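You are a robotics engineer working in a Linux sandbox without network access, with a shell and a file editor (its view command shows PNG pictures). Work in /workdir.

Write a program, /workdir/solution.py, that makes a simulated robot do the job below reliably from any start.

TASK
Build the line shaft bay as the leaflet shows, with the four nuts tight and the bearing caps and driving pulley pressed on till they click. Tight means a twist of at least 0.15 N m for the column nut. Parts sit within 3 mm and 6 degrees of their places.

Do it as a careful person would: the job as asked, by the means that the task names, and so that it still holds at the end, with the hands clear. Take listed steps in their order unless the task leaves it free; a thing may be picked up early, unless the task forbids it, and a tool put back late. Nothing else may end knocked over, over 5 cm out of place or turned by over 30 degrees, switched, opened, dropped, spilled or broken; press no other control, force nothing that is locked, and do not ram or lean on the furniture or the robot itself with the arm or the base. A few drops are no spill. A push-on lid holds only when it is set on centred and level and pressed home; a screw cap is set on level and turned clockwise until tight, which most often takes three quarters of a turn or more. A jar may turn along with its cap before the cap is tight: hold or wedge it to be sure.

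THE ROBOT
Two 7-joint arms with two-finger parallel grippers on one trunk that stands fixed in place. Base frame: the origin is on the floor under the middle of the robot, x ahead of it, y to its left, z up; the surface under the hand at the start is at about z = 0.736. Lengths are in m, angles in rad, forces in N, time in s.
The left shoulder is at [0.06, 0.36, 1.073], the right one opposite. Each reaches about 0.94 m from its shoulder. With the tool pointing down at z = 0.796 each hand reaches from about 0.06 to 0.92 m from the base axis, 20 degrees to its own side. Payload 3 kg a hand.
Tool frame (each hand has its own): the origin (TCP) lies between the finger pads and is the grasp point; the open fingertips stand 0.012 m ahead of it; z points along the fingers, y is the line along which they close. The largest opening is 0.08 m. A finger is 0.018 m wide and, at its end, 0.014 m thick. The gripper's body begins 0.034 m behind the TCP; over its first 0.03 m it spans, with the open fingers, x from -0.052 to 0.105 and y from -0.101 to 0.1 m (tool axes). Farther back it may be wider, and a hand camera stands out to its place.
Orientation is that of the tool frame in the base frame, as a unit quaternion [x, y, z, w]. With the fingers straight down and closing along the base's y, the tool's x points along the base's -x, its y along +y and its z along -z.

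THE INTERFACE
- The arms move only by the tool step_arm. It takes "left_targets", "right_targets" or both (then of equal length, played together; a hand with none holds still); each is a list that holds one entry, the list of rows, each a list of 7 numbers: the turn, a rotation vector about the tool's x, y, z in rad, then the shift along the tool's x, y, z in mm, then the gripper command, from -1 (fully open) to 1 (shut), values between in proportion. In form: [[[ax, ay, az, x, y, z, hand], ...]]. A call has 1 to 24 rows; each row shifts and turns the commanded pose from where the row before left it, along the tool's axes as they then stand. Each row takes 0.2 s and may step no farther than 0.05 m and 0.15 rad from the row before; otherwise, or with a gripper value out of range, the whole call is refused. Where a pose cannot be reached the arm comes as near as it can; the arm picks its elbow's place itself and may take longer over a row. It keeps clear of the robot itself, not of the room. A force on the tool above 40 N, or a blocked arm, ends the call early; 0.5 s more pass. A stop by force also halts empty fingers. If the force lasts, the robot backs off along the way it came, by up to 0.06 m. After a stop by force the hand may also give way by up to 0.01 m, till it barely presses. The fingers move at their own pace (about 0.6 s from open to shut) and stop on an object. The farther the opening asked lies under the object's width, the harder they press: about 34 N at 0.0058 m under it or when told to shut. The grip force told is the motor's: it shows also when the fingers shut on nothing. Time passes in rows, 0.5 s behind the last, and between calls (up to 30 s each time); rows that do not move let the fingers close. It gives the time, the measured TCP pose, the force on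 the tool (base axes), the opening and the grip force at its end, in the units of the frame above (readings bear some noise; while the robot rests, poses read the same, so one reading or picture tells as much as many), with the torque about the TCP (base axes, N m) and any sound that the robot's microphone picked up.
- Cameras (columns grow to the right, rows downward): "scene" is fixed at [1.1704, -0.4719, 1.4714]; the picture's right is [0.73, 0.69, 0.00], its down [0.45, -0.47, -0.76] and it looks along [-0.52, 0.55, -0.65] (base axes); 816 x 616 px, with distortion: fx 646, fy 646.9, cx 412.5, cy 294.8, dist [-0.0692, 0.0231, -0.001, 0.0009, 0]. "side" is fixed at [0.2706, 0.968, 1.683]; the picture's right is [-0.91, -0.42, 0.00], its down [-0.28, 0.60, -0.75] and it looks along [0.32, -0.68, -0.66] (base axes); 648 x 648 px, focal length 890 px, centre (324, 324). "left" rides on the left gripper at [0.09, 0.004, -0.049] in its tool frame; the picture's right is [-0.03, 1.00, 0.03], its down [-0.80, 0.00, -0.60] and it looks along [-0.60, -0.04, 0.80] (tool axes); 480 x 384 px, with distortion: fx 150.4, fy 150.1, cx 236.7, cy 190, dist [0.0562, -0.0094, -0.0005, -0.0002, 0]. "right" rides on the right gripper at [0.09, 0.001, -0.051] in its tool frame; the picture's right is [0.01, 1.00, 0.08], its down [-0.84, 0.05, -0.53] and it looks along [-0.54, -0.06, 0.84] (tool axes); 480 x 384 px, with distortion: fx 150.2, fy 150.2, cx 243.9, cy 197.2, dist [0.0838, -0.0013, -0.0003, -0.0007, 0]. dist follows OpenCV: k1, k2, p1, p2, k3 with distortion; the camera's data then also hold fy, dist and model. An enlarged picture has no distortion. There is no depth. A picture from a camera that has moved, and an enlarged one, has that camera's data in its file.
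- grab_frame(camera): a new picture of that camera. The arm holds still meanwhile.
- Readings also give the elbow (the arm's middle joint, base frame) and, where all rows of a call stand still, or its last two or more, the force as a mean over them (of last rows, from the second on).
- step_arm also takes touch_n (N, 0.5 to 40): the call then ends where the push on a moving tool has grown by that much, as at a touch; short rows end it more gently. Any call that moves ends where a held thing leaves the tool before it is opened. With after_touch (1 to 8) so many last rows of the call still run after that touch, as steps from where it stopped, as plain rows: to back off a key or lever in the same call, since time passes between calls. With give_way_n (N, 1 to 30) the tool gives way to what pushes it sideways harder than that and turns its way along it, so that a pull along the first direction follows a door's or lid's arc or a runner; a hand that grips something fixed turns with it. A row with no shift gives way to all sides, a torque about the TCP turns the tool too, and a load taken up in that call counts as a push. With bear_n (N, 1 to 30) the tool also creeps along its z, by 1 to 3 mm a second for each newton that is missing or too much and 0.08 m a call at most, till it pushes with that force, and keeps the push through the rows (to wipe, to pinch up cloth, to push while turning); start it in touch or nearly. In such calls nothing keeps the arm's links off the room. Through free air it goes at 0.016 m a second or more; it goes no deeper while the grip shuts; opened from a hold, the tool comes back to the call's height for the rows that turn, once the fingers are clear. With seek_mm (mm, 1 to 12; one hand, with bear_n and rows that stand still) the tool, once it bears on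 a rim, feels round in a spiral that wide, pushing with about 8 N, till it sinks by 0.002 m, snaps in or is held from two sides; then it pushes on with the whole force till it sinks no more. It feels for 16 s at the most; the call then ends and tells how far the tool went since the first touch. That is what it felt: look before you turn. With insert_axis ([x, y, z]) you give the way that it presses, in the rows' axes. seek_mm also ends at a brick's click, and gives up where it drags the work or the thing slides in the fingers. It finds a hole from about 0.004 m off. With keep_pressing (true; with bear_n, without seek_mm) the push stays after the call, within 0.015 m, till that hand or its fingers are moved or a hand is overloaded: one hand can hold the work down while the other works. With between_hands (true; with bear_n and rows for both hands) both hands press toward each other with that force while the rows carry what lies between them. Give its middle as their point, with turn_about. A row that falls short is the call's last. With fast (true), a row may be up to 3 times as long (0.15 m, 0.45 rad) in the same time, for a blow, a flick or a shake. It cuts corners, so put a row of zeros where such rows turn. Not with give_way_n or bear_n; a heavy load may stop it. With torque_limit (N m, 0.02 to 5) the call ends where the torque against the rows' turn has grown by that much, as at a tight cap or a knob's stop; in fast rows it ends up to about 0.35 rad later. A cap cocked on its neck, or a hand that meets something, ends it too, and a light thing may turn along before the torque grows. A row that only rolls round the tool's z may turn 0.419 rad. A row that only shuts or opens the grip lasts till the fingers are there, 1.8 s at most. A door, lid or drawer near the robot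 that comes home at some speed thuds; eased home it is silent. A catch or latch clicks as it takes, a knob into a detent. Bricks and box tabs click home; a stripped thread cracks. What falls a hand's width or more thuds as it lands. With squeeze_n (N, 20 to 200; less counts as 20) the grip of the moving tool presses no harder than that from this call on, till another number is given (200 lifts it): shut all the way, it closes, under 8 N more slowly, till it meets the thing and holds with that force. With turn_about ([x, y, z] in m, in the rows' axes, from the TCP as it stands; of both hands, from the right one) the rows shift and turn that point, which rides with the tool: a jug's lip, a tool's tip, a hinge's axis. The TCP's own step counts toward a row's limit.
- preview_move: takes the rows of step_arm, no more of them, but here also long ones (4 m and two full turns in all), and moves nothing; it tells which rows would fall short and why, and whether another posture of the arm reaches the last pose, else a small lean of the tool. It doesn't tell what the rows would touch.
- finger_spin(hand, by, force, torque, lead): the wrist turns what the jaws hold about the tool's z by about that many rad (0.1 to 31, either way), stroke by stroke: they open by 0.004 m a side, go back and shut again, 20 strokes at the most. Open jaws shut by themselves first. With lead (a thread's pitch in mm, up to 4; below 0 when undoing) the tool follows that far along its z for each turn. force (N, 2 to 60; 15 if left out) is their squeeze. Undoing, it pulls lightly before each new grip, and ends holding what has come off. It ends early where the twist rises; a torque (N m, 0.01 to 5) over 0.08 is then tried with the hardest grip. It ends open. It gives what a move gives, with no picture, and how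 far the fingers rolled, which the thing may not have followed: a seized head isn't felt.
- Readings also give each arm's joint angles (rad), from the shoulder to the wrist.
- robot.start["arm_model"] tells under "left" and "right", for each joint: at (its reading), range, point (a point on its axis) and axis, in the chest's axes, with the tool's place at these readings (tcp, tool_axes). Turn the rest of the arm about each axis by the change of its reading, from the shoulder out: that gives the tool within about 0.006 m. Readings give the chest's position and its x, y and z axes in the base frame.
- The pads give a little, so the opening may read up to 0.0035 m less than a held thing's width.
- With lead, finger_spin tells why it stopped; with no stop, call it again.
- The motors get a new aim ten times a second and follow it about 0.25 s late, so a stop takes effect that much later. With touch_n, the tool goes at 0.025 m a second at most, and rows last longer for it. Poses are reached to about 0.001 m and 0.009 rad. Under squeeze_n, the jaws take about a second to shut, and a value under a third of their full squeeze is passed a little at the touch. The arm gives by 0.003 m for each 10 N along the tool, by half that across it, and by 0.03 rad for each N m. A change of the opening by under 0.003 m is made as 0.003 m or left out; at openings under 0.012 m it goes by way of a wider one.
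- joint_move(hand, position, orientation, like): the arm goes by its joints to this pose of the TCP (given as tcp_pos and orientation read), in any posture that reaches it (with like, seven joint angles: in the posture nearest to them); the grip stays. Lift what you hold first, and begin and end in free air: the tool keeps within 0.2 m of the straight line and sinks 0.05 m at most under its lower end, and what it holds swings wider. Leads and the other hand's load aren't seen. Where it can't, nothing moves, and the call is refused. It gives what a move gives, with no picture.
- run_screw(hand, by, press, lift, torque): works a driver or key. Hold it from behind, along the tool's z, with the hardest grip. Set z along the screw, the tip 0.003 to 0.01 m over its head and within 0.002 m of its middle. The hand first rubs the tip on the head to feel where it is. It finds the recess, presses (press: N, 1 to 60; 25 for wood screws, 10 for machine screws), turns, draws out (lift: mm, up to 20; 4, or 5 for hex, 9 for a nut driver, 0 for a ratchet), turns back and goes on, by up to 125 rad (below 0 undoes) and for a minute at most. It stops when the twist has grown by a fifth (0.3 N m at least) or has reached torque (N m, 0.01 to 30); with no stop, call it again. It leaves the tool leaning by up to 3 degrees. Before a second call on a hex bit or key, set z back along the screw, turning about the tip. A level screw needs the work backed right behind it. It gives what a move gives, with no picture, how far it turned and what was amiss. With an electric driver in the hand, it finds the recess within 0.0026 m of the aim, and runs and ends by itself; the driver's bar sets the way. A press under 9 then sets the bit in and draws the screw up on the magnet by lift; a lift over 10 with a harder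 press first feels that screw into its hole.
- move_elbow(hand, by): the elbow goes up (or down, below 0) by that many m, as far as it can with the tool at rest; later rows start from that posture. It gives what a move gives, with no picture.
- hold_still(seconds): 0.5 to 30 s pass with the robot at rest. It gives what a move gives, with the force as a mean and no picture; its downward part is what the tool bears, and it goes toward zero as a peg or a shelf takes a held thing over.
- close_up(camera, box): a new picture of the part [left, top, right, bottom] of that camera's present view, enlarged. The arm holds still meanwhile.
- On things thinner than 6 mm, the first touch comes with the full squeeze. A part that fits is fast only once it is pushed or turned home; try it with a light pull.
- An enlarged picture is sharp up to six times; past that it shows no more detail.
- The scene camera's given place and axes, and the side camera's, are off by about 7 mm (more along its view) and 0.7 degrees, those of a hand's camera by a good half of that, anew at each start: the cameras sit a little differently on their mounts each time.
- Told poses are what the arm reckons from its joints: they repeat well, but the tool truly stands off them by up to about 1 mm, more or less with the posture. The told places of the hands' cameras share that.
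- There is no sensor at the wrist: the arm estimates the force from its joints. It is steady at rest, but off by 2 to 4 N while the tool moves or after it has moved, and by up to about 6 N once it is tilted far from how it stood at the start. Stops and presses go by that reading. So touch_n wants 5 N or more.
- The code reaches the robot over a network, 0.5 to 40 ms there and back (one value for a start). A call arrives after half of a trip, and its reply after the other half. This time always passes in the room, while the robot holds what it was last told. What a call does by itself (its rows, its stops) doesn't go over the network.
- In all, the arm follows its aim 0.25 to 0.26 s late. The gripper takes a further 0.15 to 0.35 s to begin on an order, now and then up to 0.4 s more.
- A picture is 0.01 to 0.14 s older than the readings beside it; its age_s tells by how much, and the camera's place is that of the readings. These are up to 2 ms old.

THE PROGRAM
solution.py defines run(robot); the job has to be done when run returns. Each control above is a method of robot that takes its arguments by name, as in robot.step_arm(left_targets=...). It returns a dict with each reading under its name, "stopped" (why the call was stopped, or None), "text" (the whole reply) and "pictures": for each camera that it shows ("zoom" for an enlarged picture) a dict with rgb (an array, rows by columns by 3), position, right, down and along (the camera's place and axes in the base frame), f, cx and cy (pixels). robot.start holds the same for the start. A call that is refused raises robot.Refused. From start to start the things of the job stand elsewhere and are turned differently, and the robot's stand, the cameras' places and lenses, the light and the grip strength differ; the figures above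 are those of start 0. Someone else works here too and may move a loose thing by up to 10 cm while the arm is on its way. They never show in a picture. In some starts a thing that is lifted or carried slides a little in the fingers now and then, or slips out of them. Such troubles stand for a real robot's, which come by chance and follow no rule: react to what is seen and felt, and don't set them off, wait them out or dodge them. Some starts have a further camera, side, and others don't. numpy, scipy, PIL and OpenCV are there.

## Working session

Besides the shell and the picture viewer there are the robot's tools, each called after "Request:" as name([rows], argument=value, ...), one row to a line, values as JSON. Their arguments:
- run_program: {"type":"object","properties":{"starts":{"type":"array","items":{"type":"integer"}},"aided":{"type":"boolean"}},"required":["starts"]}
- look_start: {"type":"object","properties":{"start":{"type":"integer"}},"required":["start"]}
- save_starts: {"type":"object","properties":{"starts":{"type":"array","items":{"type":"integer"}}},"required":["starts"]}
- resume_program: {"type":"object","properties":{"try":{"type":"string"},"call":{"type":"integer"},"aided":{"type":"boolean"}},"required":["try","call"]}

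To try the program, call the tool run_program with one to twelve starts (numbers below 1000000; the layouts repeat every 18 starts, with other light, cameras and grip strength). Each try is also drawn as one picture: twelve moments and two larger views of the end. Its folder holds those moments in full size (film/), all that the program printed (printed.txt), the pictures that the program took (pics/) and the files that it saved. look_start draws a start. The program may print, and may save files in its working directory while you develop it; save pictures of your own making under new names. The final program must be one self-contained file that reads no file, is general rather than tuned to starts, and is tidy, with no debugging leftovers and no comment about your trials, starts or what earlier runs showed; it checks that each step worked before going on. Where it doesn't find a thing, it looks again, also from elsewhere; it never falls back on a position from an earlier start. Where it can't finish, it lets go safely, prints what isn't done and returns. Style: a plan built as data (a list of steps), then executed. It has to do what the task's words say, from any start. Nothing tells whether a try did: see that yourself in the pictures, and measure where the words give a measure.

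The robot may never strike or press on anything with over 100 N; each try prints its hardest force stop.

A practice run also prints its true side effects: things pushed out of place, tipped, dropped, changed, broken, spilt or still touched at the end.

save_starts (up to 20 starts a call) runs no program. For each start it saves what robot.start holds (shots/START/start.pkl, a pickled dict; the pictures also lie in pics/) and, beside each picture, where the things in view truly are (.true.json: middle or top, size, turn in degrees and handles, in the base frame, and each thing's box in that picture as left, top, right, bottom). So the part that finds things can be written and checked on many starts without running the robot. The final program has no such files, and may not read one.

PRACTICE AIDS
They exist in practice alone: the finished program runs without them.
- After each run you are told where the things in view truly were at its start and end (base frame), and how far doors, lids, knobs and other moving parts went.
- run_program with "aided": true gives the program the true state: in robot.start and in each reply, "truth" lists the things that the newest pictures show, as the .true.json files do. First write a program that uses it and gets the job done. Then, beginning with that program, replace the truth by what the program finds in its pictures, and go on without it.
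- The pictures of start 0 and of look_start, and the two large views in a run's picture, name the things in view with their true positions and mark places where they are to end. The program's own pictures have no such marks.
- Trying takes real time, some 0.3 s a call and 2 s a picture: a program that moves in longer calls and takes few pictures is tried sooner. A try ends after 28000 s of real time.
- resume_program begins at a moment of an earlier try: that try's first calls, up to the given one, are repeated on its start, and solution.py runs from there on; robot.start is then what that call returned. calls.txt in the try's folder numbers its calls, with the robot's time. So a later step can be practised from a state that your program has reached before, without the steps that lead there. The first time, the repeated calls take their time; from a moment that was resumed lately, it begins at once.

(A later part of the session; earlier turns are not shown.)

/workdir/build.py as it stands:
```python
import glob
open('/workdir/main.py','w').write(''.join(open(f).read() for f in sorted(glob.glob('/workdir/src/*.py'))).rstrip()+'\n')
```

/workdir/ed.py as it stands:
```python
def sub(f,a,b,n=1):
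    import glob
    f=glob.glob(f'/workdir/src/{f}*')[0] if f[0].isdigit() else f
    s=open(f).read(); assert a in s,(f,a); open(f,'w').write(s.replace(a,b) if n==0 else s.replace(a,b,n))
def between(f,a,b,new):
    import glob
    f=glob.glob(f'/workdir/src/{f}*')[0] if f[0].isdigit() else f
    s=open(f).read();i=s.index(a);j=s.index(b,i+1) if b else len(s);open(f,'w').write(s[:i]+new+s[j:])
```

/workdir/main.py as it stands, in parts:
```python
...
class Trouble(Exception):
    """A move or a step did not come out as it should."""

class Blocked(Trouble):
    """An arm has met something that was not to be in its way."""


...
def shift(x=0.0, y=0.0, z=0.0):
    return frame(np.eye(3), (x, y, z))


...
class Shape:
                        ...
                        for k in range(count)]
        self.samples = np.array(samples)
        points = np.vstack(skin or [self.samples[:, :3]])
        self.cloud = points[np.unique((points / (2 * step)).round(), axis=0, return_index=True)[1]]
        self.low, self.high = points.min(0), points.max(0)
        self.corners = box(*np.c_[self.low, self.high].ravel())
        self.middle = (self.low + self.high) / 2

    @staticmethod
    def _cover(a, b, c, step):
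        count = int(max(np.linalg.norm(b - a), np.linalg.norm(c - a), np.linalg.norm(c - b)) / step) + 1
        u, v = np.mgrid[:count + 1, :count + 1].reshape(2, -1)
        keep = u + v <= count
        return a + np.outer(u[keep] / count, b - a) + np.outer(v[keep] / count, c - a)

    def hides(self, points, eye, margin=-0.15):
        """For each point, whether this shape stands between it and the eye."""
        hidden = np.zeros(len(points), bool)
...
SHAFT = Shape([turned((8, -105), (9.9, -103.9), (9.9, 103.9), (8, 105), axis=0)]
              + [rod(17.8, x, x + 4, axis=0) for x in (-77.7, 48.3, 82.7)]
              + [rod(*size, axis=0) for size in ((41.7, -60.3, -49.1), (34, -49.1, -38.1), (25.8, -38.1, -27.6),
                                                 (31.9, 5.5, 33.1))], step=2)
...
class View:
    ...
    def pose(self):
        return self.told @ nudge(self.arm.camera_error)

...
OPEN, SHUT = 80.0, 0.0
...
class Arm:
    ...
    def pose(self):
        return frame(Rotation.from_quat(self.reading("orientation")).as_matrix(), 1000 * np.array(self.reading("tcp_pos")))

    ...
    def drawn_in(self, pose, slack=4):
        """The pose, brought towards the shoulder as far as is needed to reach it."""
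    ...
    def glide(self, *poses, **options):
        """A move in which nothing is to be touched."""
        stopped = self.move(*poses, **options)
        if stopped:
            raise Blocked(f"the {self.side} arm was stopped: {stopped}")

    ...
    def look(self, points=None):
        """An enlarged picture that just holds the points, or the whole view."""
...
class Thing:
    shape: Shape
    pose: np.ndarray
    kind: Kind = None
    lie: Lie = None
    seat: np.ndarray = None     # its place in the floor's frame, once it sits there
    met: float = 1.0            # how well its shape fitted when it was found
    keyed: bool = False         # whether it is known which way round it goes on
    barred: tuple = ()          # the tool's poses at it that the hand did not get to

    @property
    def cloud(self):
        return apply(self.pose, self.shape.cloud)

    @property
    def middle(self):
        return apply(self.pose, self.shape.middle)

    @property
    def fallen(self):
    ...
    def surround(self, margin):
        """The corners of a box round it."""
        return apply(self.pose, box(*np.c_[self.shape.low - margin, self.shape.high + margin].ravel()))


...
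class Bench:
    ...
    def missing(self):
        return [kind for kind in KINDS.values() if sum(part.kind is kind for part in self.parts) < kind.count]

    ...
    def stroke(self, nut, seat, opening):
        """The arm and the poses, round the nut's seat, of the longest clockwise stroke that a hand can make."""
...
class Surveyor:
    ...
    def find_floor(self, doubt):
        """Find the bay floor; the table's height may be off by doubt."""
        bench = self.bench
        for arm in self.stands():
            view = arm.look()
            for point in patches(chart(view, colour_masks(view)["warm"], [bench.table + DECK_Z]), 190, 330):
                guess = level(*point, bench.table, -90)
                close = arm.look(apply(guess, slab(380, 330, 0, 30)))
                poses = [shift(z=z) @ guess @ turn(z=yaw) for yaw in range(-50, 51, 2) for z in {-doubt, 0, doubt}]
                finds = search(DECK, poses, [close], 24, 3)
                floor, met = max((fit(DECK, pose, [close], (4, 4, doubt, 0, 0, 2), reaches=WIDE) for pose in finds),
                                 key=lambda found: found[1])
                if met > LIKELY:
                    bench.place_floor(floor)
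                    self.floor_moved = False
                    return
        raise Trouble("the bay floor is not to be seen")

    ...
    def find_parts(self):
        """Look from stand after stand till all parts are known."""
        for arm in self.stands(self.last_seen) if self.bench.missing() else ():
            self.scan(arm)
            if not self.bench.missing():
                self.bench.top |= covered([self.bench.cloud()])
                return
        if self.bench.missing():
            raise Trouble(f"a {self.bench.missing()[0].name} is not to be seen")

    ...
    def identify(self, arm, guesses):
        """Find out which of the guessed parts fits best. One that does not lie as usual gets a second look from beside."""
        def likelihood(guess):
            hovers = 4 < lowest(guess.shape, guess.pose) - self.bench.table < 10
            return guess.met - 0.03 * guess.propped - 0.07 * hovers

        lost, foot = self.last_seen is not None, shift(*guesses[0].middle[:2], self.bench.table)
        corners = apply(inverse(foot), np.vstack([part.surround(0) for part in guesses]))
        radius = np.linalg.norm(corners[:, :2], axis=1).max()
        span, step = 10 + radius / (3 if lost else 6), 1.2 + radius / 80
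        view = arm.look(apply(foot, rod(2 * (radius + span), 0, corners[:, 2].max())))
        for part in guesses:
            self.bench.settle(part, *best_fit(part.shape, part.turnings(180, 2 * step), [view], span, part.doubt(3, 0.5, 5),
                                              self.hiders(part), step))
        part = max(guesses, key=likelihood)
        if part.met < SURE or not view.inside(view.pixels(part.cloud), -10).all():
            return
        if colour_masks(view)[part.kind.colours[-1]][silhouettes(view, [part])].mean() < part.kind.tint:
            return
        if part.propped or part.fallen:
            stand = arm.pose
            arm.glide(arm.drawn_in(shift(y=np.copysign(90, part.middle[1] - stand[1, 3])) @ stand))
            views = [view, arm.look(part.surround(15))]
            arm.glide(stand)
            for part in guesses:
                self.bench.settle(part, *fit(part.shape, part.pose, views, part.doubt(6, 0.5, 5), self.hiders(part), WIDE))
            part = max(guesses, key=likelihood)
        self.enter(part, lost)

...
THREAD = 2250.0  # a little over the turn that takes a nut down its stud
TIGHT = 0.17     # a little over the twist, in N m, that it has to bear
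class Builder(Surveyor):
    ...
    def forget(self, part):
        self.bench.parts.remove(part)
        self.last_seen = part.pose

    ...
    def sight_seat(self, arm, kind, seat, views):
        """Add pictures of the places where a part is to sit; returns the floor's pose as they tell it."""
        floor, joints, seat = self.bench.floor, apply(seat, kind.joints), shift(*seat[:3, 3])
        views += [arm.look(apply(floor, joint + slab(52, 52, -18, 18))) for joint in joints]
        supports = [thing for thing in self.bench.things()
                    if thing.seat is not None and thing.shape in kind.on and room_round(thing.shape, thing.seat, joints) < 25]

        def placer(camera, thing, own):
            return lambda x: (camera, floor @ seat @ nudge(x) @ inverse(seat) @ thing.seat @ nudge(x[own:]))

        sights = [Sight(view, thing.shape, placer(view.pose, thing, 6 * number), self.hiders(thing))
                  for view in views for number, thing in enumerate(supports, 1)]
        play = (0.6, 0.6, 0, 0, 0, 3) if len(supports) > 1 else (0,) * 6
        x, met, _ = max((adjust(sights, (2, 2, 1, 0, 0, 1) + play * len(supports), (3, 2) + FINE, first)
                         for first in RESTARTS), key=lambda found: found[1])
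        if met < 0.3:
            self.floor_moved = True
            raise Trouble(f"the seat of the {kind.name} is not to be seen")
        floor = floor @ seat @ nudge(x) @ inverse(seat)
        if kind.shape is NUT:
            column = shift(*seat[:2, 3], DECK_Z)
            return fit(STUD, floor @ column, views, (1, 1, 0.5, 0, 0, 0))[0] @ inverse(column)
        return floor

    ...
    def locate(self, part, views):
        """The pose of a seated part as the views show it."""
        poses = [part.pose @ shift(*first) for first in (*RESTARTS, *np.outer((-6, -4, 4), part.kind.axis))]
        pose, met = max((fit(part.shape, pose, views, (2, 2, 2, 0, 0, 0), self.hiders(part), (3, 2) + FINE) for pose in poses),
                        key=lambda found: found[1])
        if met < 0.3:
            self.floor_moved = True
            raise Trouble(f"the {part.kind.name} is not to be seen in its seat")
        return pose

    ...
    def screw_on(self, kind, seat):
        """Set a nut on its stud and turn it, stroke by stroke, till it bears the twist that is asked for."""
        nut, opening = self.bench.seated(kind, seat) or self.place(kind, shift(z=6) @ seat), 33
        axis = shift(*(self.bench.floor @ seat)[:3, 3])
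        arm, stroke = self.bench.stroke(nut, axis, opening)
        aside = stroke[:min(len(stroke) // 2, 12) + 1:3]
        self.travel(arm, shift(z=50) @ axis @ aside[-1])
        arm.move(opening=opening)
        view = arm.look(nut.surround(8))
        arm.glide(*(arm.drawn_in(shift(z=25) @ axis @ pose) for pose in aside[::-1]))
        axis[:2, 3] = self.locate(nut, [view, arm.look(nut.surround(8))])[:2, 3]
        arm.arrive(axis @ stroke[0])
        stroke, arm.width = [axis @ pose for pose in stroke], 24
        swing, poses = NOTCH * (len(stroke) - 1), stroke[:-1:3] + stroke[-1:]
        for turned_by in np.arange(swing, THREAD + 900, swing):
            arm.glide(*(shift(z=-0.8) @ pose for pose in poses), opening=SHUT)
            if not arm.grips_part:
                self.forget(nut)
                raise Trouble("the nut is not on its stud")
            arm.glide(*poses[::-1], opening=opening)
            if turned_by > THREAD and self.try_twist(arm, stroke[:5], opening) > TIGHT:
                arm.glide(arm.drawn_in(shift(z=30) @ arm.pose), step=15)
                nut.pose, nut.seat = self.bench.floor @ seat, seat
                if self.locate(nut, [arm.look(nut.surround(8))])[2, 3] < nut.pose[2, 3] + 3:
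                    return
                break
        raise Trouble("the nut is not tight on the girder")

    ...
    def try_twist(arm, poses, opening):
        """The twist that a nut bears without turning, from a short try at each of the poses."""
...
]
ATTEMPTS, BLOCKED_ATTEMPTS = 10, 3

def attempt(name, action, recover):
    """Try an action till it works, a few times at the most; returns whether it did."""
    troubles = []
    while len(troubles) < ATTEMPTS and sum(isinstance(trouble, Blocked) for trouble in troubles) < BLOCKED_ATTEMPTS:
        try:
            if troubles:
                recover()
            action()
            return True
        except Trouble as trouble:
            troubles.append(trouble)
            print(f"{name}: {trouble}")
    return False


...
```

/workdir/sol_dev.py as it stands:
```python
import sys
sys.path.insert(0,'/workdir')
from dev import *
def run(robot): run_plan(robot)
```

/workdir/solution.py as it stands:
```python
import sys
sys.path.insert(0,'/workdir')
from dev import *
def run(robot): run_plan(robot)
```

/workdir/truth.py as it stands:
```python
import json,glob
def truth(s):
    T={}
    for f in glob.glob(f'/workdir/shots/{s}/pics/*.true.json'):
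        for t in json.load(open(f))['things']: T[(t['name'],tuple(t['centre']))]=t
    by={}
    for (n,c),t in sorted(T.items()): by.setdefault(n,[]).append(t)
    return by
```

```bash
cd /workdir && cat > e_.py <<'EOF'
from ed import *
sub('10','''class Blocked(Trouble):
''','''class Impasse(Trouble):
    """A trouble that many more attempts would not mend."""


class Blocked(Impasse):
''')
sub('80','ATTEMPTS, BLOCKED_ATTEMPTS = 10, 3','ATTEMPTS, IMPASSES = 10, 4')
sub('80','sum(isinstance(trouble, Blocked) for trouble in troubles) < BLOCKED_ATTEMPTS','sum(isinstance(trouble, Impasse) for trouble in troubles) < IMPASSES')
sub('60','raise Trouble(f"a {self.bench.missing()[0].name} is not to be seen")','raise Impasse(f"a {self.bench.missing()[0].name} is not to be seen")')
sub('60','raise Trouble("the bay floor is not to be seen")','raise Impasse("the bay floor is not to be seen")')
sub('60','''        if part.propped or part.fallen:
            stand''','''        if part.propped or part.fallen or lost and part.met < 0.75:
            stand''')
sub('60','One that does not lie as usual gets a second look from beside.','One that may not lie as usual gets a second look from beside.')
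sub('50','''    barred: tuple = ()          # the tool's poses at it that the hand did not get to
''','''    barred: tuple = ()          # the tool's poses at it that the hand did not get to
    doubted: bool = False       # whether the last look for it in its seat was in vain
    turned: float = 0.0         # how far it has been screwed on
''')
sub('70','''        """The pose of a seated part as the views show it."""''','''        """The pose of a seated part as the views show it. One that could fall off is forgotten when it is missed twice."""''')
sub('70','''            self.floor_moved = True
            raise Trouble(f"the {part.kind.name} is not to be seen in its seat")
        return pose''','''            if part.doubted and part.shape is not SHAFT:
                self.forget(part)
            part.doubted = self.floor_moved = True
            raise Trouble(f"the {part.kind.name} is not to be seen in its seat")
        part.doubted = False
        return pose''')
between('70','        for turned_by in np.arange','    @staticmethod\n    def try_twist','''        while nut.turned < THREAD + 900:
            arm.glide(*(shift(z=-0.8) @ pose for pose in poses), opening=SHUT)
            nut.turned += swing
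            if not arm.grips_part:
                raise Trouble("the fingers came off the nut")
            arm.glide(*poses[::-1], opening=opening)
            if nut.turned > THREAD and self.try_twist(arm, stroke[:5], opening) > TIGHT:
                arm.glide(arm.drawn_in(shift(z=30) @ arm.pose), step=15)
                nut.pose, nut.seat = self.bench.floor @ seat, seat
                if self.locate(nut, [arm.look(nut.surround(8))])[2, 3] < nut.pose[2, 3] + 3:
                    return
                break
        nut.turned = 0.0
        raise Trouble("the nut is not tight on the girder")

''')
EOF
python3 e_.py && python3 build.py && grep -n "def seated" -A6 src/50* && grep -n "Blocked\|ATTEMPTS" dev.py sol_*.py
```

```text
267:    def seated(self, kind, seat):
268-        """The part that sits at this seat, or None."""
269-        return next((part for part in self.parts
270-                     if part.kind is kind and part.seat is not None and distance(part.seat, seat) < 20), None)
271-
272-    @property
273-    def shaft(self):
sol_drop.py:19:    main.ATTEMPTS=9
```

```bash
cd /workdir && cp sol_dev.py solution.py && cp -r src old/src_056; df -h /workdir | tail -1
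```

```text
/dev/vda        252G   18G   64G  22% /
```

Request:
run_program(starts=[152,154,155,156,157,158,159,160,161,162,163,164])

```text
start 152: the program ran to its end; ended at 1363 s after 910 calls; force stops 0; side effects: none; picture: runs/056_start152/film.png
truly, at the start (base frame, m): bay floor middle [0.774, 0.131, 0.757], turned -81.0 degrees; bay column middle [0.741, 0.316, 0.809], turned -87.0 degrees; bay column middle [0.757, 0.387, 0.809], turned -57.0 degrees; bay column middle [0.889, -0.038, 0.809], turned -114.0 degrees; bay column middle [0.883, -0.124, 0.809], turned -109.0 degrees; bay girder middle [0.547, 0.427, 0.753], turned -76.0 degrees; shaft bearing middle [0.67, 0.347, 0.757], turned -76.0 degrees; bay girder middle [0.514, 0.522, 0.753], turned -67.0 degrees; shaft bearing middle [0.559, 0.159, 0.757], turned 95.0 degrees; line shaft middle [0.809, -0.161, 0.775], turned -176.0 degrees; column nut middle [0.643, 0.125, 0.75], turned -68.0 degrees; column nut middle [0.599, 0.216, 0.75], turned -97.0 degrees; column nut middle [0.606, 0.072, 0.75], turned -76.0 degrees; column nut middle [0.586, -0.023, 0.75], turned -47.0 degrees; bearing cap middle [0.708, 0.458, 0.754], turned 66.0 degrees; bearing cap middle [0.596, 0.393, 0.754], turned -61.0 degrees
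truly, at the end (base frame, m): bay floor middle [0.774, 0.131, 0.757], turned -81.0 degrees; bay column middle [0.839, 0.065, 0.829], turned -83.0 degrees; bay column middle [0.817, 0.214, 0.829], turned 7.0 degrees; bay column middle [0.731, 0.049, 0.829], turned -83.0 degrees; bay column middle [0.709, 0.197, 0.829], turned -83.0 degrees; bay girder middle [0.763, 0.205, 0.878], turned -81.0 degrees; shaft bearing middle [0.764, 0.205, 0.898], turned -81.0 degrees; bay girder middle [0.786, 0.057, 0.878], turned -80.0 degrees; shaft bearing middle [0.786, 0.057, 0.898], turned 99.0 degrees; line shaft middle [0.776, 0.118, 0.9], turned 9.0 degrees; column nut middle [0.709, 0.197, 0.891], turned -131.0 degrees; column nut middle [0.817, 0.214, 0.891], turned -130.0 degrees; column nut middle [0.839, 0.065, 0.891], turned -105.0 degrees; column nut middle [0.731, 0.049, 0.891], turned -64.0 degrees; bearing cap middle [0.786, 0.057, 0.918], turned -81.0 degrees; bearing cap middle [0.764, 0.205, 0.918], turned -80.0 degrees
calls 910 real 2135

start 154: the program ran to its end; ended at 1577 s after 1065 calls; force stops 0; side effects: none; picture: runs/056_start154/film.png
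truly, at the start (base frame, m): bay floor middle [0.738, -0.098, 0.755], turned -89.0 degrees; bay column middle [0.839, 0.057, 0.807], turned -114.0 degrees; bay column middle [0.803, 0.108, 0.807], turned -116.0 degrees; bay column middle [0.846, -0.269, 0.807], turned -66.0 degrees; bay column middle [0.928, -0.373, 0.807], turned -53.0 degrees; bay girder middle [0.802, 0.229, 0.751], turned -86.0 degrees; shaft bearing middle [0.674, 0.07, 0.755], turned -110.0 degrees; bay girder middle [0.814, 0.361, 0.751], turned -138.0 degrees; shaft bearing middle [0.84, 0.164, 0.755], turned -52.0 degrees; line shaft middle [0.695, -0.36, 0.773], turned 165.0 degrees; column nut middle [0.581, -0.059, 0.748], turned -74.0 degrees; column nut middle [0.579, 0.041, 0.748], turned -130.0 degrees; column nut middle [0.554, -0.155, 0.748], turned -134.0 degrees; column nut middle [0.565, -0.259, 0.748], turned -74.0 degrees; bearing cap middle [0.756, 0.141, 0.752], turned -96.0 degrees; bearing cap middle [0.648, 0.117, 0.752], turned -87.0 degrees
truly, at the end (base frame, m): bay floor middle [0.738, -0.098, 0.755], turned -89.0 degrees; bay column middle [0.685, -0.175, 0.827], turned -90.0 degrees; bay column middle [0.682, -0.024, 0.827], turned 180.0 degrees; bay column middle [0.791, -0.022, 0.827], turned -90.0 degrees; bay column middle [0.794, -0.172, 0.827], turned -90.0 degrees; bay girder middle [0.737, -0.024, 0.876], turned -89.0 degrees; shaft bearing middle [0.738, -0.024, 0.896], turned -89.0 degrees; bay girder middle [0.74, -0.174, 0.876], turned 92.0 degrees; shaft bearing middle [0.74, -0.174, 0.896], turned 92.0 degrees; line shaft middle [0.739, -0.111, 0.898], turned -179.0 degrees; column nut middle [0.791, -0.022, 0.889], turned -88.0 degrees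; column nut middle [0.682, -0.024, 0.889], turned -160.0 degrees; column nut middle [0.794, -0.172, 0.889], turned -163.0 degrees; column nut middle [0.685, -0.175, 0.889], turned -87.0 degrees; bearing cap middle [0.74, -0.174, 0.916], turned 91.0 degrees; bearing cap middle [0.738, -0.024, 0.916], turned -89.0 degrees
calls 1065 real 2415

start 155: the program ran to its end; ended at 1922 s after 1255 calls; force stops 0; side effects: none; picture: runs/056_start155/film.png
truly, at the start (base frame, m): bay floor middle [0.745, -0.092, 0.758], turned -73.0 degrees; bay column middle [0.824, 0.066, 0.81], turned -79.0 degrees; bay column middle [0.833, 0.13, 0.81], turned -97.0 degrees; bay column middle [0.869, -0.349, 0.81], turned -96.0 degrees; bay column middle [0.836, -0.42, 0.81], turned -57.0 degrees; bay girder middle [0.823, 0.187, 0.754], turned -93.0 degrees; shaft bearing middle [0.677, 0.052, 0.757], turned -66.0 degrees; bay girder middle [0.817, 0.3, 0.754], turned -109.0 degrees; shaft bearing middle [0.693, 0.136, 0.757], turned -105.0 degrees; line shaft middle [0.715, -0.445, 0.775], turned 154.0 degrees; column nut middle [0.549, -0.089, 0.751], turned -73.0 degrees; column nut middle [0.574, 0.026, 0.751], turned -64.0 degrees; column nut middle [0.564, -0.201, 0.751], turned -85.0 degrees; column nut middle [0.539, -0.254, 0.751], turned -83.0 degrees; bearing cap middle [0.756, 0.133, 0.755], turned -123.0 degrees; bearing cap middle [0.636, 0.15, 0.755], turned -55.0 degrees
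truly, at the end (base frame, m): bay floor middle [0.745, -0.092, 0.758], turned -73.0 degrees; bay column middle [0.775, -0.004, 0.83], turned -163.0 degrees; bay column middle [0.671, -0.036, 0.83], turned -164.0 degrees; bay column middle [0.714, -0.18, 0.83], turned -75.0 degrees; bay column middle [0.819, -0.148, 0.83], turned -74.0 degrees; bay girder middle [0.768, -0.164, 0.879], turned 108.0 degrees; shaft bearing middle [0.723, -0.021, 0.898], turned -73.0 degrees; bay girder middle [0.723, -0.021, 0.879], turned -73.0 degrees; shaft bearing middle [0.767, -0.164, 0.898], turned -72.0 degrees; line shaft middle [0.749, -0.105, 0.9], turned -163.0 degrees; column nut middle [0.775, -0.004, 0.892], turned -85.0 degrees; column nut middle [0.671, -0.036, 0.892], turned -77.0 degrees; column nut middle [0.819, -0.148, 0.892], turned -100.0 degrees; column nut middle [0.714, -0.18, 0.892], turned 5.0 degrees; bearing cap middle [0.767, -0.164, 0.918], turned 108.0 degrees; bearing cap middle [0.723, -0.021, 0.918], turned -72.0 degrees
380 far left nut: the nut slipped out of the fingers
448 far left nut: the nut slipped out of the fingers
708 near right nut: the fingers missed the nut
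841 right bearing: the bearing slipped out of the fingers
1012 right cap: the cap slipped out of the fingers
calls 1255 real 2759

start 156: the program ran to its end; ended at 1700 s after 1113 calls; force stops 0; side effects: none; picture: runs/056_start156/film.png
truly, at the start (base frame, m): bay floor middle [0.802, 0.139, 0.764], turned -94.0 degrees; bay column middle [0.793, 0.332, 0.816], turned -47.0 degrees; bay column middle [0.788, 0.447, 0.816], turned -79.0 degrees; bay column middle [0.869, -0.055, 0.816], turned -80.0 degrees; bay column middle [0.935, -0.113, 0.816], turned -102.0 degrees; bay girder middle [0.7, 0.475, 0.761], turned -62.0 degrees; shaft bearing middle [0.627, 0.359, 0.764], turned -71.0 degrees; bay girder middle [0.58, 0.614, 0.761], turned -86.0 degrees; shaft bearing middle [0.575, 0.282, 0.764], turned 101.0 degrees; line shaft middle [0.811, -0.175, 0.782], turned -173.0 degrees; column nut middle [0.657, 0.158, 0.757], turned -63.0 degrees; column nut middle [0.6, 0.247, 0.757], turned -97.0 degrees; column nut middle [0.567, 0.114, 0.757], turned -110.0 degrees; column nut middle [0.754, -0.031, 0.757], turned -35.0 degrees; bearing cap middle [0.644, 0.198, 0.761], turned -78.0 degrees; bearing cap middle [0.733, 0.399, 0.761], turned 98.0 degrees
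truly, at the end (base frame, m): bay floor middle [0.802, 0.139, 0.764], turned -94.0 degrees; bay column middle [0.862, 0.21, 0.836], turned -5.0 degrees; bay column middle [0.852, 0.061, 0.836], turned -95.0 degrees; bay column middle [0.752, 0.218, 0.836], turned -5.0 degrees; bay column middle [0.742, 0.068, 0.836], turned -96.0 degrees; bay girder middle [0.808, 0.214, 0.886], turned -93.0 degrees; shaft bearing middle [0.809, 0.214, 0.905], turned -93.0 degrees; bay girder middle [0.798, 0.064, 0.886], turned -93.0 degrees; shaft bearing middle [0.797, 0.065, 0.905], turned 87.0 degrees; line shaft middle [0.802, 0.127, 0.907], turned -4.0 degrees; column nut middle [0.862, 0.21, 0.898], turned -69.0 degrees; column nut middle [0.752, 0.218, 0.898], turned -118.0 degrees; column nut middle [0.742, 0.068, 0.898], turned -132.0 degrees; column nut middle [0.852, 0.061, 0.898], turned 49.0 degrees; bearing cap middle [0.797, 0.065, 0.925], turned -93.0 degrees; bearing cap middle [0.809, 0.214, 0.925], turned 87.0 degrees
calls 1113 real 2610

start 157: the program ran to its end; ended at 1433 s after 1034 calls; force stops 0; side effects: none; picture: runs/056_start157/film.png
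truly, at the start (base frame, m): bay floor middle [0.75, -0.132, 0.754], turned -79.0 degrees; bay column middle [0.784, 0.083, 0.805], turned -104.0 degrees; bay column middle [0.917, 0.079, 0.805], turned -88.0 degrees; bay column middle [0.895, -0.272, 0.805], turned -71.0 degrees; bay column middle [0.851, -0.385, 0.805], turned -95.0 degrees; bay girder middle [0.709, 0.201, 0.75], turned -101.0 degrees; shaft bearing middle [0.691, 0.09, 0.753], turned -80.0 degrees; bay girder middle [0.664, 0.286, 0.75], turned -84.0 degrees; shaft bearing middle [0.859, 0.199, 0.753], turned -73.0 degrees; line shaft middle [0.672, -0.419, 0.771], turned -170.0 degrees; column nut middle [0.547, -0.09, 0.747], turned -132.0 degrees; column nut middle [0.634, 0.041, 0.747], turned -121.0 degrees; column nut middle [0.588, -0.127, 0.747], turned -116.0 degrees; column nut middle [0.614, -0.217, 0.747], turned -128.0 degrees; bearing cap middle [0.562, -0.014, 0.75], turned -99.0 degrees; bearing cap middle [0.571, 0.103, 0.75], turned -91.0 degrees
truly, at the end (base frame, m): bay floor middle [0.75, -0.132, 0.754], turned -79.0 degrees; bay column middle [0.682, -0.068, 0.825], turned -171.0 degrees; bay column middle [0.71, -0.216, 0.825], turned -81.0 degrees; bay column middle [0.818, -0.195, 0.825], turned -80.0 degrees; bay column middle [0.79, -0.048, 0.825], turned -81.0 degrees; bay girder middle [0.737, -0.058, 0.875], turned -79.0 degrees; shaft bearing middle [0.737, -0.058, 0.894], turned -79.0 degrees; bay girder middle [0.765, -0.206, 0.875], turned 101.0 degrees; shaft bearing middle [0.765, -0.206, 0.894], turned -79.0 degrees; line shaft middle [0.753, -0.145, 0.896], turned -169.0 degrees; column nut middle [0.71, -0.216, 0.887], turned -171.0 degrees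; column nut middle [0.79, -0.048, 0.887], turned -173.0 degrees; column nut middle [0.682, -0.068, 0.887], turned -138.0 degrees; column nut middle [0.818, -0.195, 0.887], turned -149.0 degrees; bearing cap middle [0.765, -0.206, 0.914], turned -79.0 degrees; bearing cap middle [0.737, -0.058, 0.914], turned -79.0 degrees
calls 1034 real 2245

start 158: the program ran to its end; ended at 1802 s after 1188 calls; force stops 0; side effects: none; picture: runs/056_start158/film.png
truly, at the start (base frame, m): bay floor middle [0.759, -0.131, 0.756], turned -94.0 degrees; bay column middle [0.888, 0.051, 0.808], turned -119.0 degrees; bay column middle [0.932, 0.147, 0.808], turned -147.0 degrees; bay column middle [0.842, -0.383, 0.808], turned -73.0 degrees; bay column middle [0.866, -0.465, 0.808], turned -59.0 degrees; bay girder middle [0.731, 0.226, 0.752], turned -99.0 degrees; shaft bearing middle [0.632, 0.055, 0.755], turned 89.0 degrees; bay girder middle [0.815, 0.31, 0.752], turned -75.0 degrees; shaft bearing middle [0.62, 0.108, 0.755], turned -100.0 degrees; line shaft middle [0.692, -0.404, 0.774], turned 146.0 degrees; column nut middle [0.596, -0.03, 0.749], turned -113.0 degrees; column nut middle [0.597, -0.098, 0.749], turned -96.0 degrees; column nut middle [0.602, -0.175, 0.749], turned -61.0 degrees; column nut middle [0.56, -0.181, 0.749], turned -88.0 degrees; bearing cap middle [0.832, 0.137, 0.753], turned 112.0 degrees; bearing cap middle [0.787, 0.102, 0.753], turned -81.0 degrees
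truly, at the end (base frame, m): bay floor middle [0.759, -0.131, 0.756], turned -94.0 degrees; bay column middle [0.71, -0.053, 0.828], turned 174.0 degrees; bay column middle [0.699, -0.202, 0.828], turned 175.0 degrees; bay column middle [0.82, -0.061, 0.828], turned -96.0 degrees; bay column middle [0.808, -0.21, 0.828], turned -95.0 degrees; bay girder middle [0.765, -0.057, 0.877], turned -94.0 degrees; shaft bearing middle [0.765, -0.057, 0.896], turned 86.0 degrees; bay girder middle [0.754, -0.206, 0.877], turned 87.0 degrees; shaft bearing middle [0.754, -0.206, 0.896], turned -94.0 degrees; line shaft middle [0.759, -0.144, 0.899], turned 176.0 degrees; column nut middle [0.71, -0.053, 0.89], turned -120.0 degrees; column nut middle [0.82, -0.061, 0.89], turned -130.0 degrees; column nut middle [0.808, -0.21, 0.89], turned -82.0 degrees; column nut middle [0.699, -0.202, 0.89], turned -107.0 degrees; bearing cap middle [0.754, -0.206, 0.916], turned 87.0 degrees; bearing cap middle [0.765, -0.057, 0.916], turned -94.0 degrees
164 far right column: the column slipped out of the fingers
192 far right column: the column slipped out of the fingers
259 near left column: the column slipped out of the fingers
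388 right girder: the fingers missed the girder
890 left cap: the cap slipped out of the fingers
calls 1188 real 2649

start 159: the program ran to its end; ended at 1478 s after 1068 calls; force stops 0; side effects: none; picture: runs/056_start159/film.png
truly, at the start (base frame, m): bay floor middle [0.717, -0.124, 0.758], turned -109.0 degrees; bay column middle [0.812, 0.088, 0.81], turned -62.0 degrees; bay column middle [0.907, 0.127, 0.81], turned -136.0 degrees; bay column middle [0.819, -0.327, 0.81], turned -88.0 degrees; bay column middle [0.84, -0.404, 0.81], turned -113.0 degrees; bay girder middle [0.776, 0.18, 0.754], turned -82.0 degrees; shaft bearing middle [0.824, 0.008, 0.757], turned -109.0 degrees; bay girder middle [0.67, 0.295, 0.754], turned -145.0 degrees; shaft bearing middle [0.764, 0.058, 0.757], turned -81.0 degrees; line shaft middle [0.669, -0.456, 0.776], turned 151.0 degrees; column nut middle [0.557, -0.091, 0.751], turned -82.0 degrees; column nut middle [0.686, 0.075, 0.751], turned -117.0 degrees; column nut middle [0.582, -0.057, 0.751], turned -73.0 degrees; column nut middle [0.612, -0.282, 0.751], turned -118.0 degrees; bearing cap middle [0.612, -0.001, 0.755], turned -103.0 degrees; bearing cap middle [0.637, 0.044, 0.755], turned -76.0 degrees
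truly, at the end (base frame, m): bay floor middle [0.717, -0.124, 0.758], turned -109.0 degrees; bay column middle [0.745, -0.213, 0.83], turned -110.0 degrees; bay column middle [0.641, -0.178, 0.83], turned 161.0 degrees; bay column middle [0.793, -0.071, 0.83], turned -20.0 degrees; bay column middle [0.689, -0.036, 0.83], turned -20.0 degrees; bay girder middle [0.742, -0.054, 0.879], turned -108.0 degrees; shaft bearing middle [0.742, -0.054, 0.898], turned 71.0 degrees; bay girder middle [0.693, -0.197, 0.879], turned 72.0 degrees; shaft bearing middle [0.693, -0.197, 0.898], turned 71.0 degrees; line shaft middle [0.713, -0.136, 0.901], turned 161.0 degrees; column nut middle [0.641, -0.178, 0.892], turned -131.0 degrees; column nut middle [0.793, -0.07, 0.892], turned -153.0 degrees; column nut middle [0.689, -0.035, 0.892], turned -93.0 degrees; column nut middle [0.745, -0.213, 0.892], turned 177.0 degrees; bearing cap middle [0.693, -0.197, 0.918], turned -109.0 degrees; bearing cap middle [0.742, -0.054, 0.918], turned -109.0 degrees
calls 1068 real 2262

start 160: the program ran to its end; ended at 1540 s after 1075 calls; force stops 0; side effects: none; picture: runs/056_start160/film.png
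truly, at the start (base frame, m): bay floor middle [0.719, -0.096, 0.764], turned -93.0 degrees; bay column middle [0.861, 0.118, 0.816], turned -135.0 degrees; bay column middle [0.857, 0.185, 0.816], turned -134.0 degrees; bay column middle [0.759, -0.298, 0.816], turned -106.0 degrees; bay column middle [0.892, -0.348, 0.816], turned -110.0 degrees; bay girder middle [0.767, 0.234, 0.76], turned -86.0 degrees; shaft bearing middle [0.695, 0.097, 0.763], turned -72.0 degrees; bay girder middle [0.768, 0.341, 0.76], turned -116.0 degrees; shaft bearing middle [0.573, 0.078, 0.763], turned 75.0 degrees; line shaft middle [0.699, -0.441, 0.781], turned 141.0 degrees; column nut middle [0.562, -0.069, 0.757], turned -131.0 degrees; column nut middle [0.564, 0.019, 0.757], turned -59.0 degrees; column nut middle [0.646, -0.253, 0.757], turned -109.0 degrees; column nut middle [0.586, -0.253, 0.757], turned -110.0 degrees; bearing cap middle [0.632, 0.088, 0.761], turned -82.0 degrees; bearing cap middle [0.679, 0.185, 0.761], turned 113.0 degrees
truly, at the end (base frame, m): bay floor middle [0.719, -0.096, 0.764], turned -93.0 degrees; bay column middle [0.661, -0.169, 0.836], turned 176.0 degrees; bay column middle [0.668, -0.019, 0.836], turned 176.0 degrees; bay column middle [0.778, -0.024, 0.836], turned -3.0 degrees; bay column middle [0.77, -0.174, 0.836], turned -94.0 degrees; bay girder middle [0.723, -0.022, 0.885], turned -92.0 degrees; shaft bearing middle [0.723, -0.021, 0.904], turned -92.0 degrees; bay girder middle [0.716, -0.171, 0.885], turned 88.0 degrees; shaft bearing middle [0.716, -0.171, 0.904], turned 88.0 degrees; line shaft middle [0.719, -0.108, 0.906], turned 177.0 degrees; column nut middle [0.778, -0.024, 0.898], turned -149.0 degrees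; column nut middle [0.668, -0.019, 0.898], turned -63.0 degrees; column nut middle [0.77, -0.174, 0.898], turned 172.0 degrees; column nut middle [0.661, -0.169, 0.898], turned -131.0 degrees; bearing cap middle [0.723, -0.021, 0.924], turned -92.0 degrees; bearing cap middle [0.716, -0.171, 0.924], turned -93.0 degrees
calls 1075 real 2306

start 161: the program ran to its end; ended at 1451 s after 1025 calls; force stops 0; side effects: none; picture: runs/056_start161/film.png
truly, at the start (base frame, m): bay floor middle [0.717, -0.168, 0.752], turned -90.0 degrees; bay column middle [0.808, 0.046, 0.804], turned -91.0 degrees; bay column middle [0.899, -0.025, 0.804], turned -82.0 degrees; bay column middle [0.826, -0.387, 0.804], turned -102.0 degrees; bay column middle [0.887, -0.434, 0.804], turned -69.0 degrees; bay girder middle [0.736, 0.17, 0.748], turned -88.0 degrees; shaft bearing middle [0.747, 0.105, 0.752], turned -126.0 degrees; bay girder middle [0.763, 0.224, 0.748], turned -95.0 degrees; shaft bearing middle [0.565, 0.068, 0.752], turned -71.0 degrees; line shaft middle [0.697, -0.425, 0.77], turned -178.0 degrees; column nut middle [0.584, -0.15, 0.745], turned -63.0 degrees; column nut middle [0.555, -0.027, 0.745], turned -67.0 degrees; column nut middle [0.559, -0.213, 0.745], turned -122.0 degrees; column nut middle [0.527, -0.246, 0.745], turned -74.0 degrees; bearing cap middle [0.696, 0.043, 0.749], turned -72.0 degrees; bearing cap middle [0.625, 0.074, 0.749], turned -123.0 degrees
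truly, at the end (base frame, m): bay floor middle [0.717, -0.168, 0.752], turned -90.0 degrees; bay column middle [0.662, -0.093, 0.824], turned 178.0 degrees; bay column middle [0.662, -0.243, 0.824], turned -2.0 degrees; bay column middle [0.773, -0.093, 0.824], turned -92.0 degrees; bay column middle [0.772, -0.243, 0.824], turned -91.0 degrees; bay girder middle [0.718, -0.093, 0.873], turned -89.0 degrees; shaft bearing middle [0.718, -0.243, 0.893], turned -90.0 degrees; bay girder middle [0.718, -0.243, 0.873], turned -90.0 degrees; shaft bearing middle [0.718, -0.093, 0.893], turned -90.0 degrees; line shaft middle [0.718, -0.181, 0.895], turned 180.0 degrees; column nut middle [0.773, -0.093, 0.886], turned -116.0 degrees; column nut middle [0.662, -0.093, 0.886], turned -91.0 degrees; column nut middle [0.772, -0.243, 0.886], turned -145.0 degrees; column nut middle [0.662, -0.243, 0.886], turned -98.0 degrees; bearing cap middle [0.718, -0.243, 0.913], turned -90.0 degrees; bearing cap middle [0.718, -0.093, 0.913], turned -90.0 degrees
calls 1025 real 2267

start 162: the program ran to its end; ended at 1578 s after 982 calls; force stops 0; side effects: none; picture: runs/056_start162/film.png
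truly, at the start (base frame, m): bay floor middle [0.762, 0.062, 0.751], turned -100.0 degrees; bay column middle [0.836, 0.271, 0.803], turned -100.0 degrees; bay column middle [0.782, 0.262, 0.803], turned -70.0 degrees; bay column middle [0.881, -0.091, 0.803], turned -92.0 degrees; bay column middle [0.948, -0.145, 0.803], turned -110.0 degrees; bay girder middle [0.559, 0.366, 0.747], turned -62.0 degrees; shaft bearing middle [0.718, 0.281, 0.75], turned -74.0 degrees; bay girder middle [0.73, 0.429, 0.747], turned -83.0 degrees; shaft bearing middle [0.789, 0.357, 0.75], turned -91.0 degrees; line shaft middle [0.778, -0.219, 0.769], turned 177.0 degrees; column nut middle [0.624, 0.053, 0.744], turned -99.0 degrees; column nut middle [0.56, 0.06, 0.744], turned -108.0 degrees; column nut middle [0.619, -0.016, 0.744], turned -107.0 degrees; column nut middle [0.692, -0.099, 0.744], turned -88.0 degrees; bearing cap middle [0.623, 0.279, 0.748], turned -67.0 degrees; bearing cap middle [0.564, 0.32, 0.748], turned -56.0 degrees
truly, at the end (base frame, m): bay floor middle [0.762, 0.062, 0.751], turned -100.0 degrees; bay column middle [0.803, -0.022, 0.823], turned -101.0 degrees; bay column middle [0.83, 0.126, 0.823], turned -11.0 degrees; bay column middle [0.722, 0.145, 0.823], turned -12.0 degrees; bay column middle [0.695, -0.003, 0.823], turned -11.0 degrees; bay girder middle [0.749, -0.013, 0.872], turned 80.0 degrees; shaft bearing middle [0.777, 0.135, 0.891], turned -99.0 degrees; bay girder middle [0.777, 0.135, 0.872], turned -99.0 degrees; shaft bearing middle [0.749, -0.013, 0.891], turned -100.0 degrees; line shaft middle [0.76, 0.049, 0.894], turned -11.0 degrees; column nut middle [0.83, 0.126, 0.885], turned -110.0 degrees; column nut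 middle [0.722, 0.145, 0.885], turned -120.0 degrees; column nut middle [0.803, -0.022, 0.885], turned -132.0 degrees; column nut middle [0.695, -0.003, 0.885], turned -171.0 degrees; bearing cap middle [0.777, 0.135, 0.911], turned -99.0 degrees; bearing cap middle [0.749, -0.013, 0.911], turned -100.0 degrees
634 near right nut: the nut is not where it was
calls 982 real 2369

start 163: the program ran to its end; ended at 1686 s after 1136 calls; force stops 0; side effects: none; picture: runs/056_start163/film.png
truly, at the start (base frame, m): bay floor middle [0.807, -0.135, 0.753], turned -106.0 degrees; bay column middle [0.818, 0.034, 0.805], turned -53.0 degrees; bay column middle [0.893, 0.085, 0.805], turned -89.0 degrees; bay column middle [0.788, -0.302, 0.805], turned -71.0 degrees; bay column middle [0.892, -0.383, 0.805], turned -109.0 degrees; bay girder middle [0.77, 0.234, 0.749], turned -99.0 degrees; shaft bearing middle [0.571, 0.089, 0.753], turned 80.0 degrees; bay girder middle [0.778, 0.319, 0.749], turned -111.0 degrees; shaft bearing middle [0.719, 0.115, 0.753], turned 52.0 degrees; line shaft middle [0.711, -0.425, 0.771], turned 172.0 degrees; column nut middle [0.633, -0.122, 0.746], turned -104.0 degrees; column nut middle [0.673, -0.032, 0.746], turned -66.0 degrees; column nut middle [0.561, -0.047, 0.746], turned -101.0 degrees; column nut middle [0.612, -0.238, 0.746], turned -118.0 degrees; bearing cap middle [0.661, 0.099, 0.75], turned -80.0 degrees; bearing cap middle [0.806, 0.148, 0.75], turned -94.0 degrees
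truly, at the end (base frame, m): bay floor middle [0.807, -0.135, 0.753], turned -106.0 degrees; bay column middle [0.881, -0.078, 0.825], turned -107.0 degrees; bay column middle [0.733, -0.191, 0.825], turned -108.0 degrees; bay column middle [0.838, -0.222, 0.825], turned -18.0 degrees; bay column middle [0.775, -0.047, 0.825], turned -18.0 degrees; bay girder middle [0.828, -0.063, 0.874], turned 75.0 degrees; shaft bearing middle [0.786, -0.207, 0.894], turned 74.0 degrees; bay girder middle [0.786, -0.207, 0.874], turned 75.0 degrees; shaft bearing middle [0.829, -0.063, 0.894], turned 75.0 degrees; line shaft middle [0.804, -0.146, 0.896], turned 164.0 degrees; column nut middle [0.838, -0.222, 0.887], turned -131.0 degrees; column nut middle [0.881, -0.078, 0.887], turned 0.0 degrees; column nut middle [0.775, -0.047, 0.887], turned -126.0 degrees; column nut middle [0.733, -0.191, 0.887], turned -129.0 degrees; bearing cap middle [0.829, -0.063, 0.914], turned -105.0 degrees; bearing cap middle [0.786, -0.207, 0.914], turned -106.0 degrees
246 near right column: the column slipped out of the fingers
calls 1136 real 2559

start 164: the program ran to its end; ended at 1499 s after 979 calls; force stops 0; side effects: none; picture: runs/056_start164/film.png
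truly, at the start (base frame, m): bay floor middle [0.79, 0.14, 0.751], turned -73.0 degrees; bay column middle [0.73, 0.358, 0.803], turned -37.0 degrees; bay column middle [0.842, 0.407, 0.803], turned -58.0 degrees; bay column middle [0.882, 0.002, 0.803], turned -105.0 degrees; bay column middle [0.93, -0.096, 0.803], turned -65.0 degrees; bay girder middle [0.602, 0.428, 0.747], turned -97.0 degrees; shaft bearing middle [0.663, 0.36, 0.751], turned -80.0 degrees; bay girder middle [0.586, 0.562, 0.747], turned -77.0 degrees; shaft bearing middle [0.513, 0.34, 0.751], turned 85.0 degrees; line shaft middle [0.826, -0.127, 0.769], turned -175.0 degrees; column nut middle [0.624, 0.146, 0.744], turned -66.0 degrees; column nut middle [0.622, 0.235, 0.744], turned -77.0 degrees; column nut middle [0.614, 0.01, 0.744], turned -94.0 degrees; column nut middle [0.682, 0.033, 0.744], turned -36.0 degrees; bearing cap middle [0.588, 0.345, 0.748], turned -65.0 degrees; bearing cap middle [0.713, 0.457, 0.748], turned 138.0 degrees
truly, at the end (base frame, m): bay floor middle [0.79, 0.14, 0.751], turned -73.0 degrees; bay column middle [0.82, 0.229, 0.823], turned -73.0 degrees; bay column middle [0.865, 0.085, 0.823], turned 17.0 degrees; bay column middle [0.716, 0.195, 0.823], turned -74.0 degrees; bay column middle [0.761, 0.052, 0.823], turned 16.0 degrees; bay girder middle [0.768, 0.212, 0.872], turned -71.0 degrees; shaft bearing middle [0.768, 0.212, 0.892], turned -72.0 degrees; bay girder middle [0.813, 0.069, 0.872], turned -71.0 degrees; shaft bearing middle [0.813, 0.069, 0.892], turned 108.0 degrees; line shaft middle [0.794, 0.128, 0.894], turned 18.0 degrees; column nut middle [0.716, 0.195, 0.885], turned -93.0 degrees; column nut middle [0.82, 0.228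, 0.885], turned -93.0 degrees; column nut middle [0.761, 0.052, 0.885], turned -104.0 degrees; column nut middle [0.865, 0.086, 0.885], turned -54.0 degrees; bearing cap middle [0.768, 0.212, 0.912], turned -72.0 degrees; bearing cap middle [0.813, 0.069, 0.912], turned 108.0 degrees
314 right girder: the girder slipped out of the fingers
calls 979 real 2318
```

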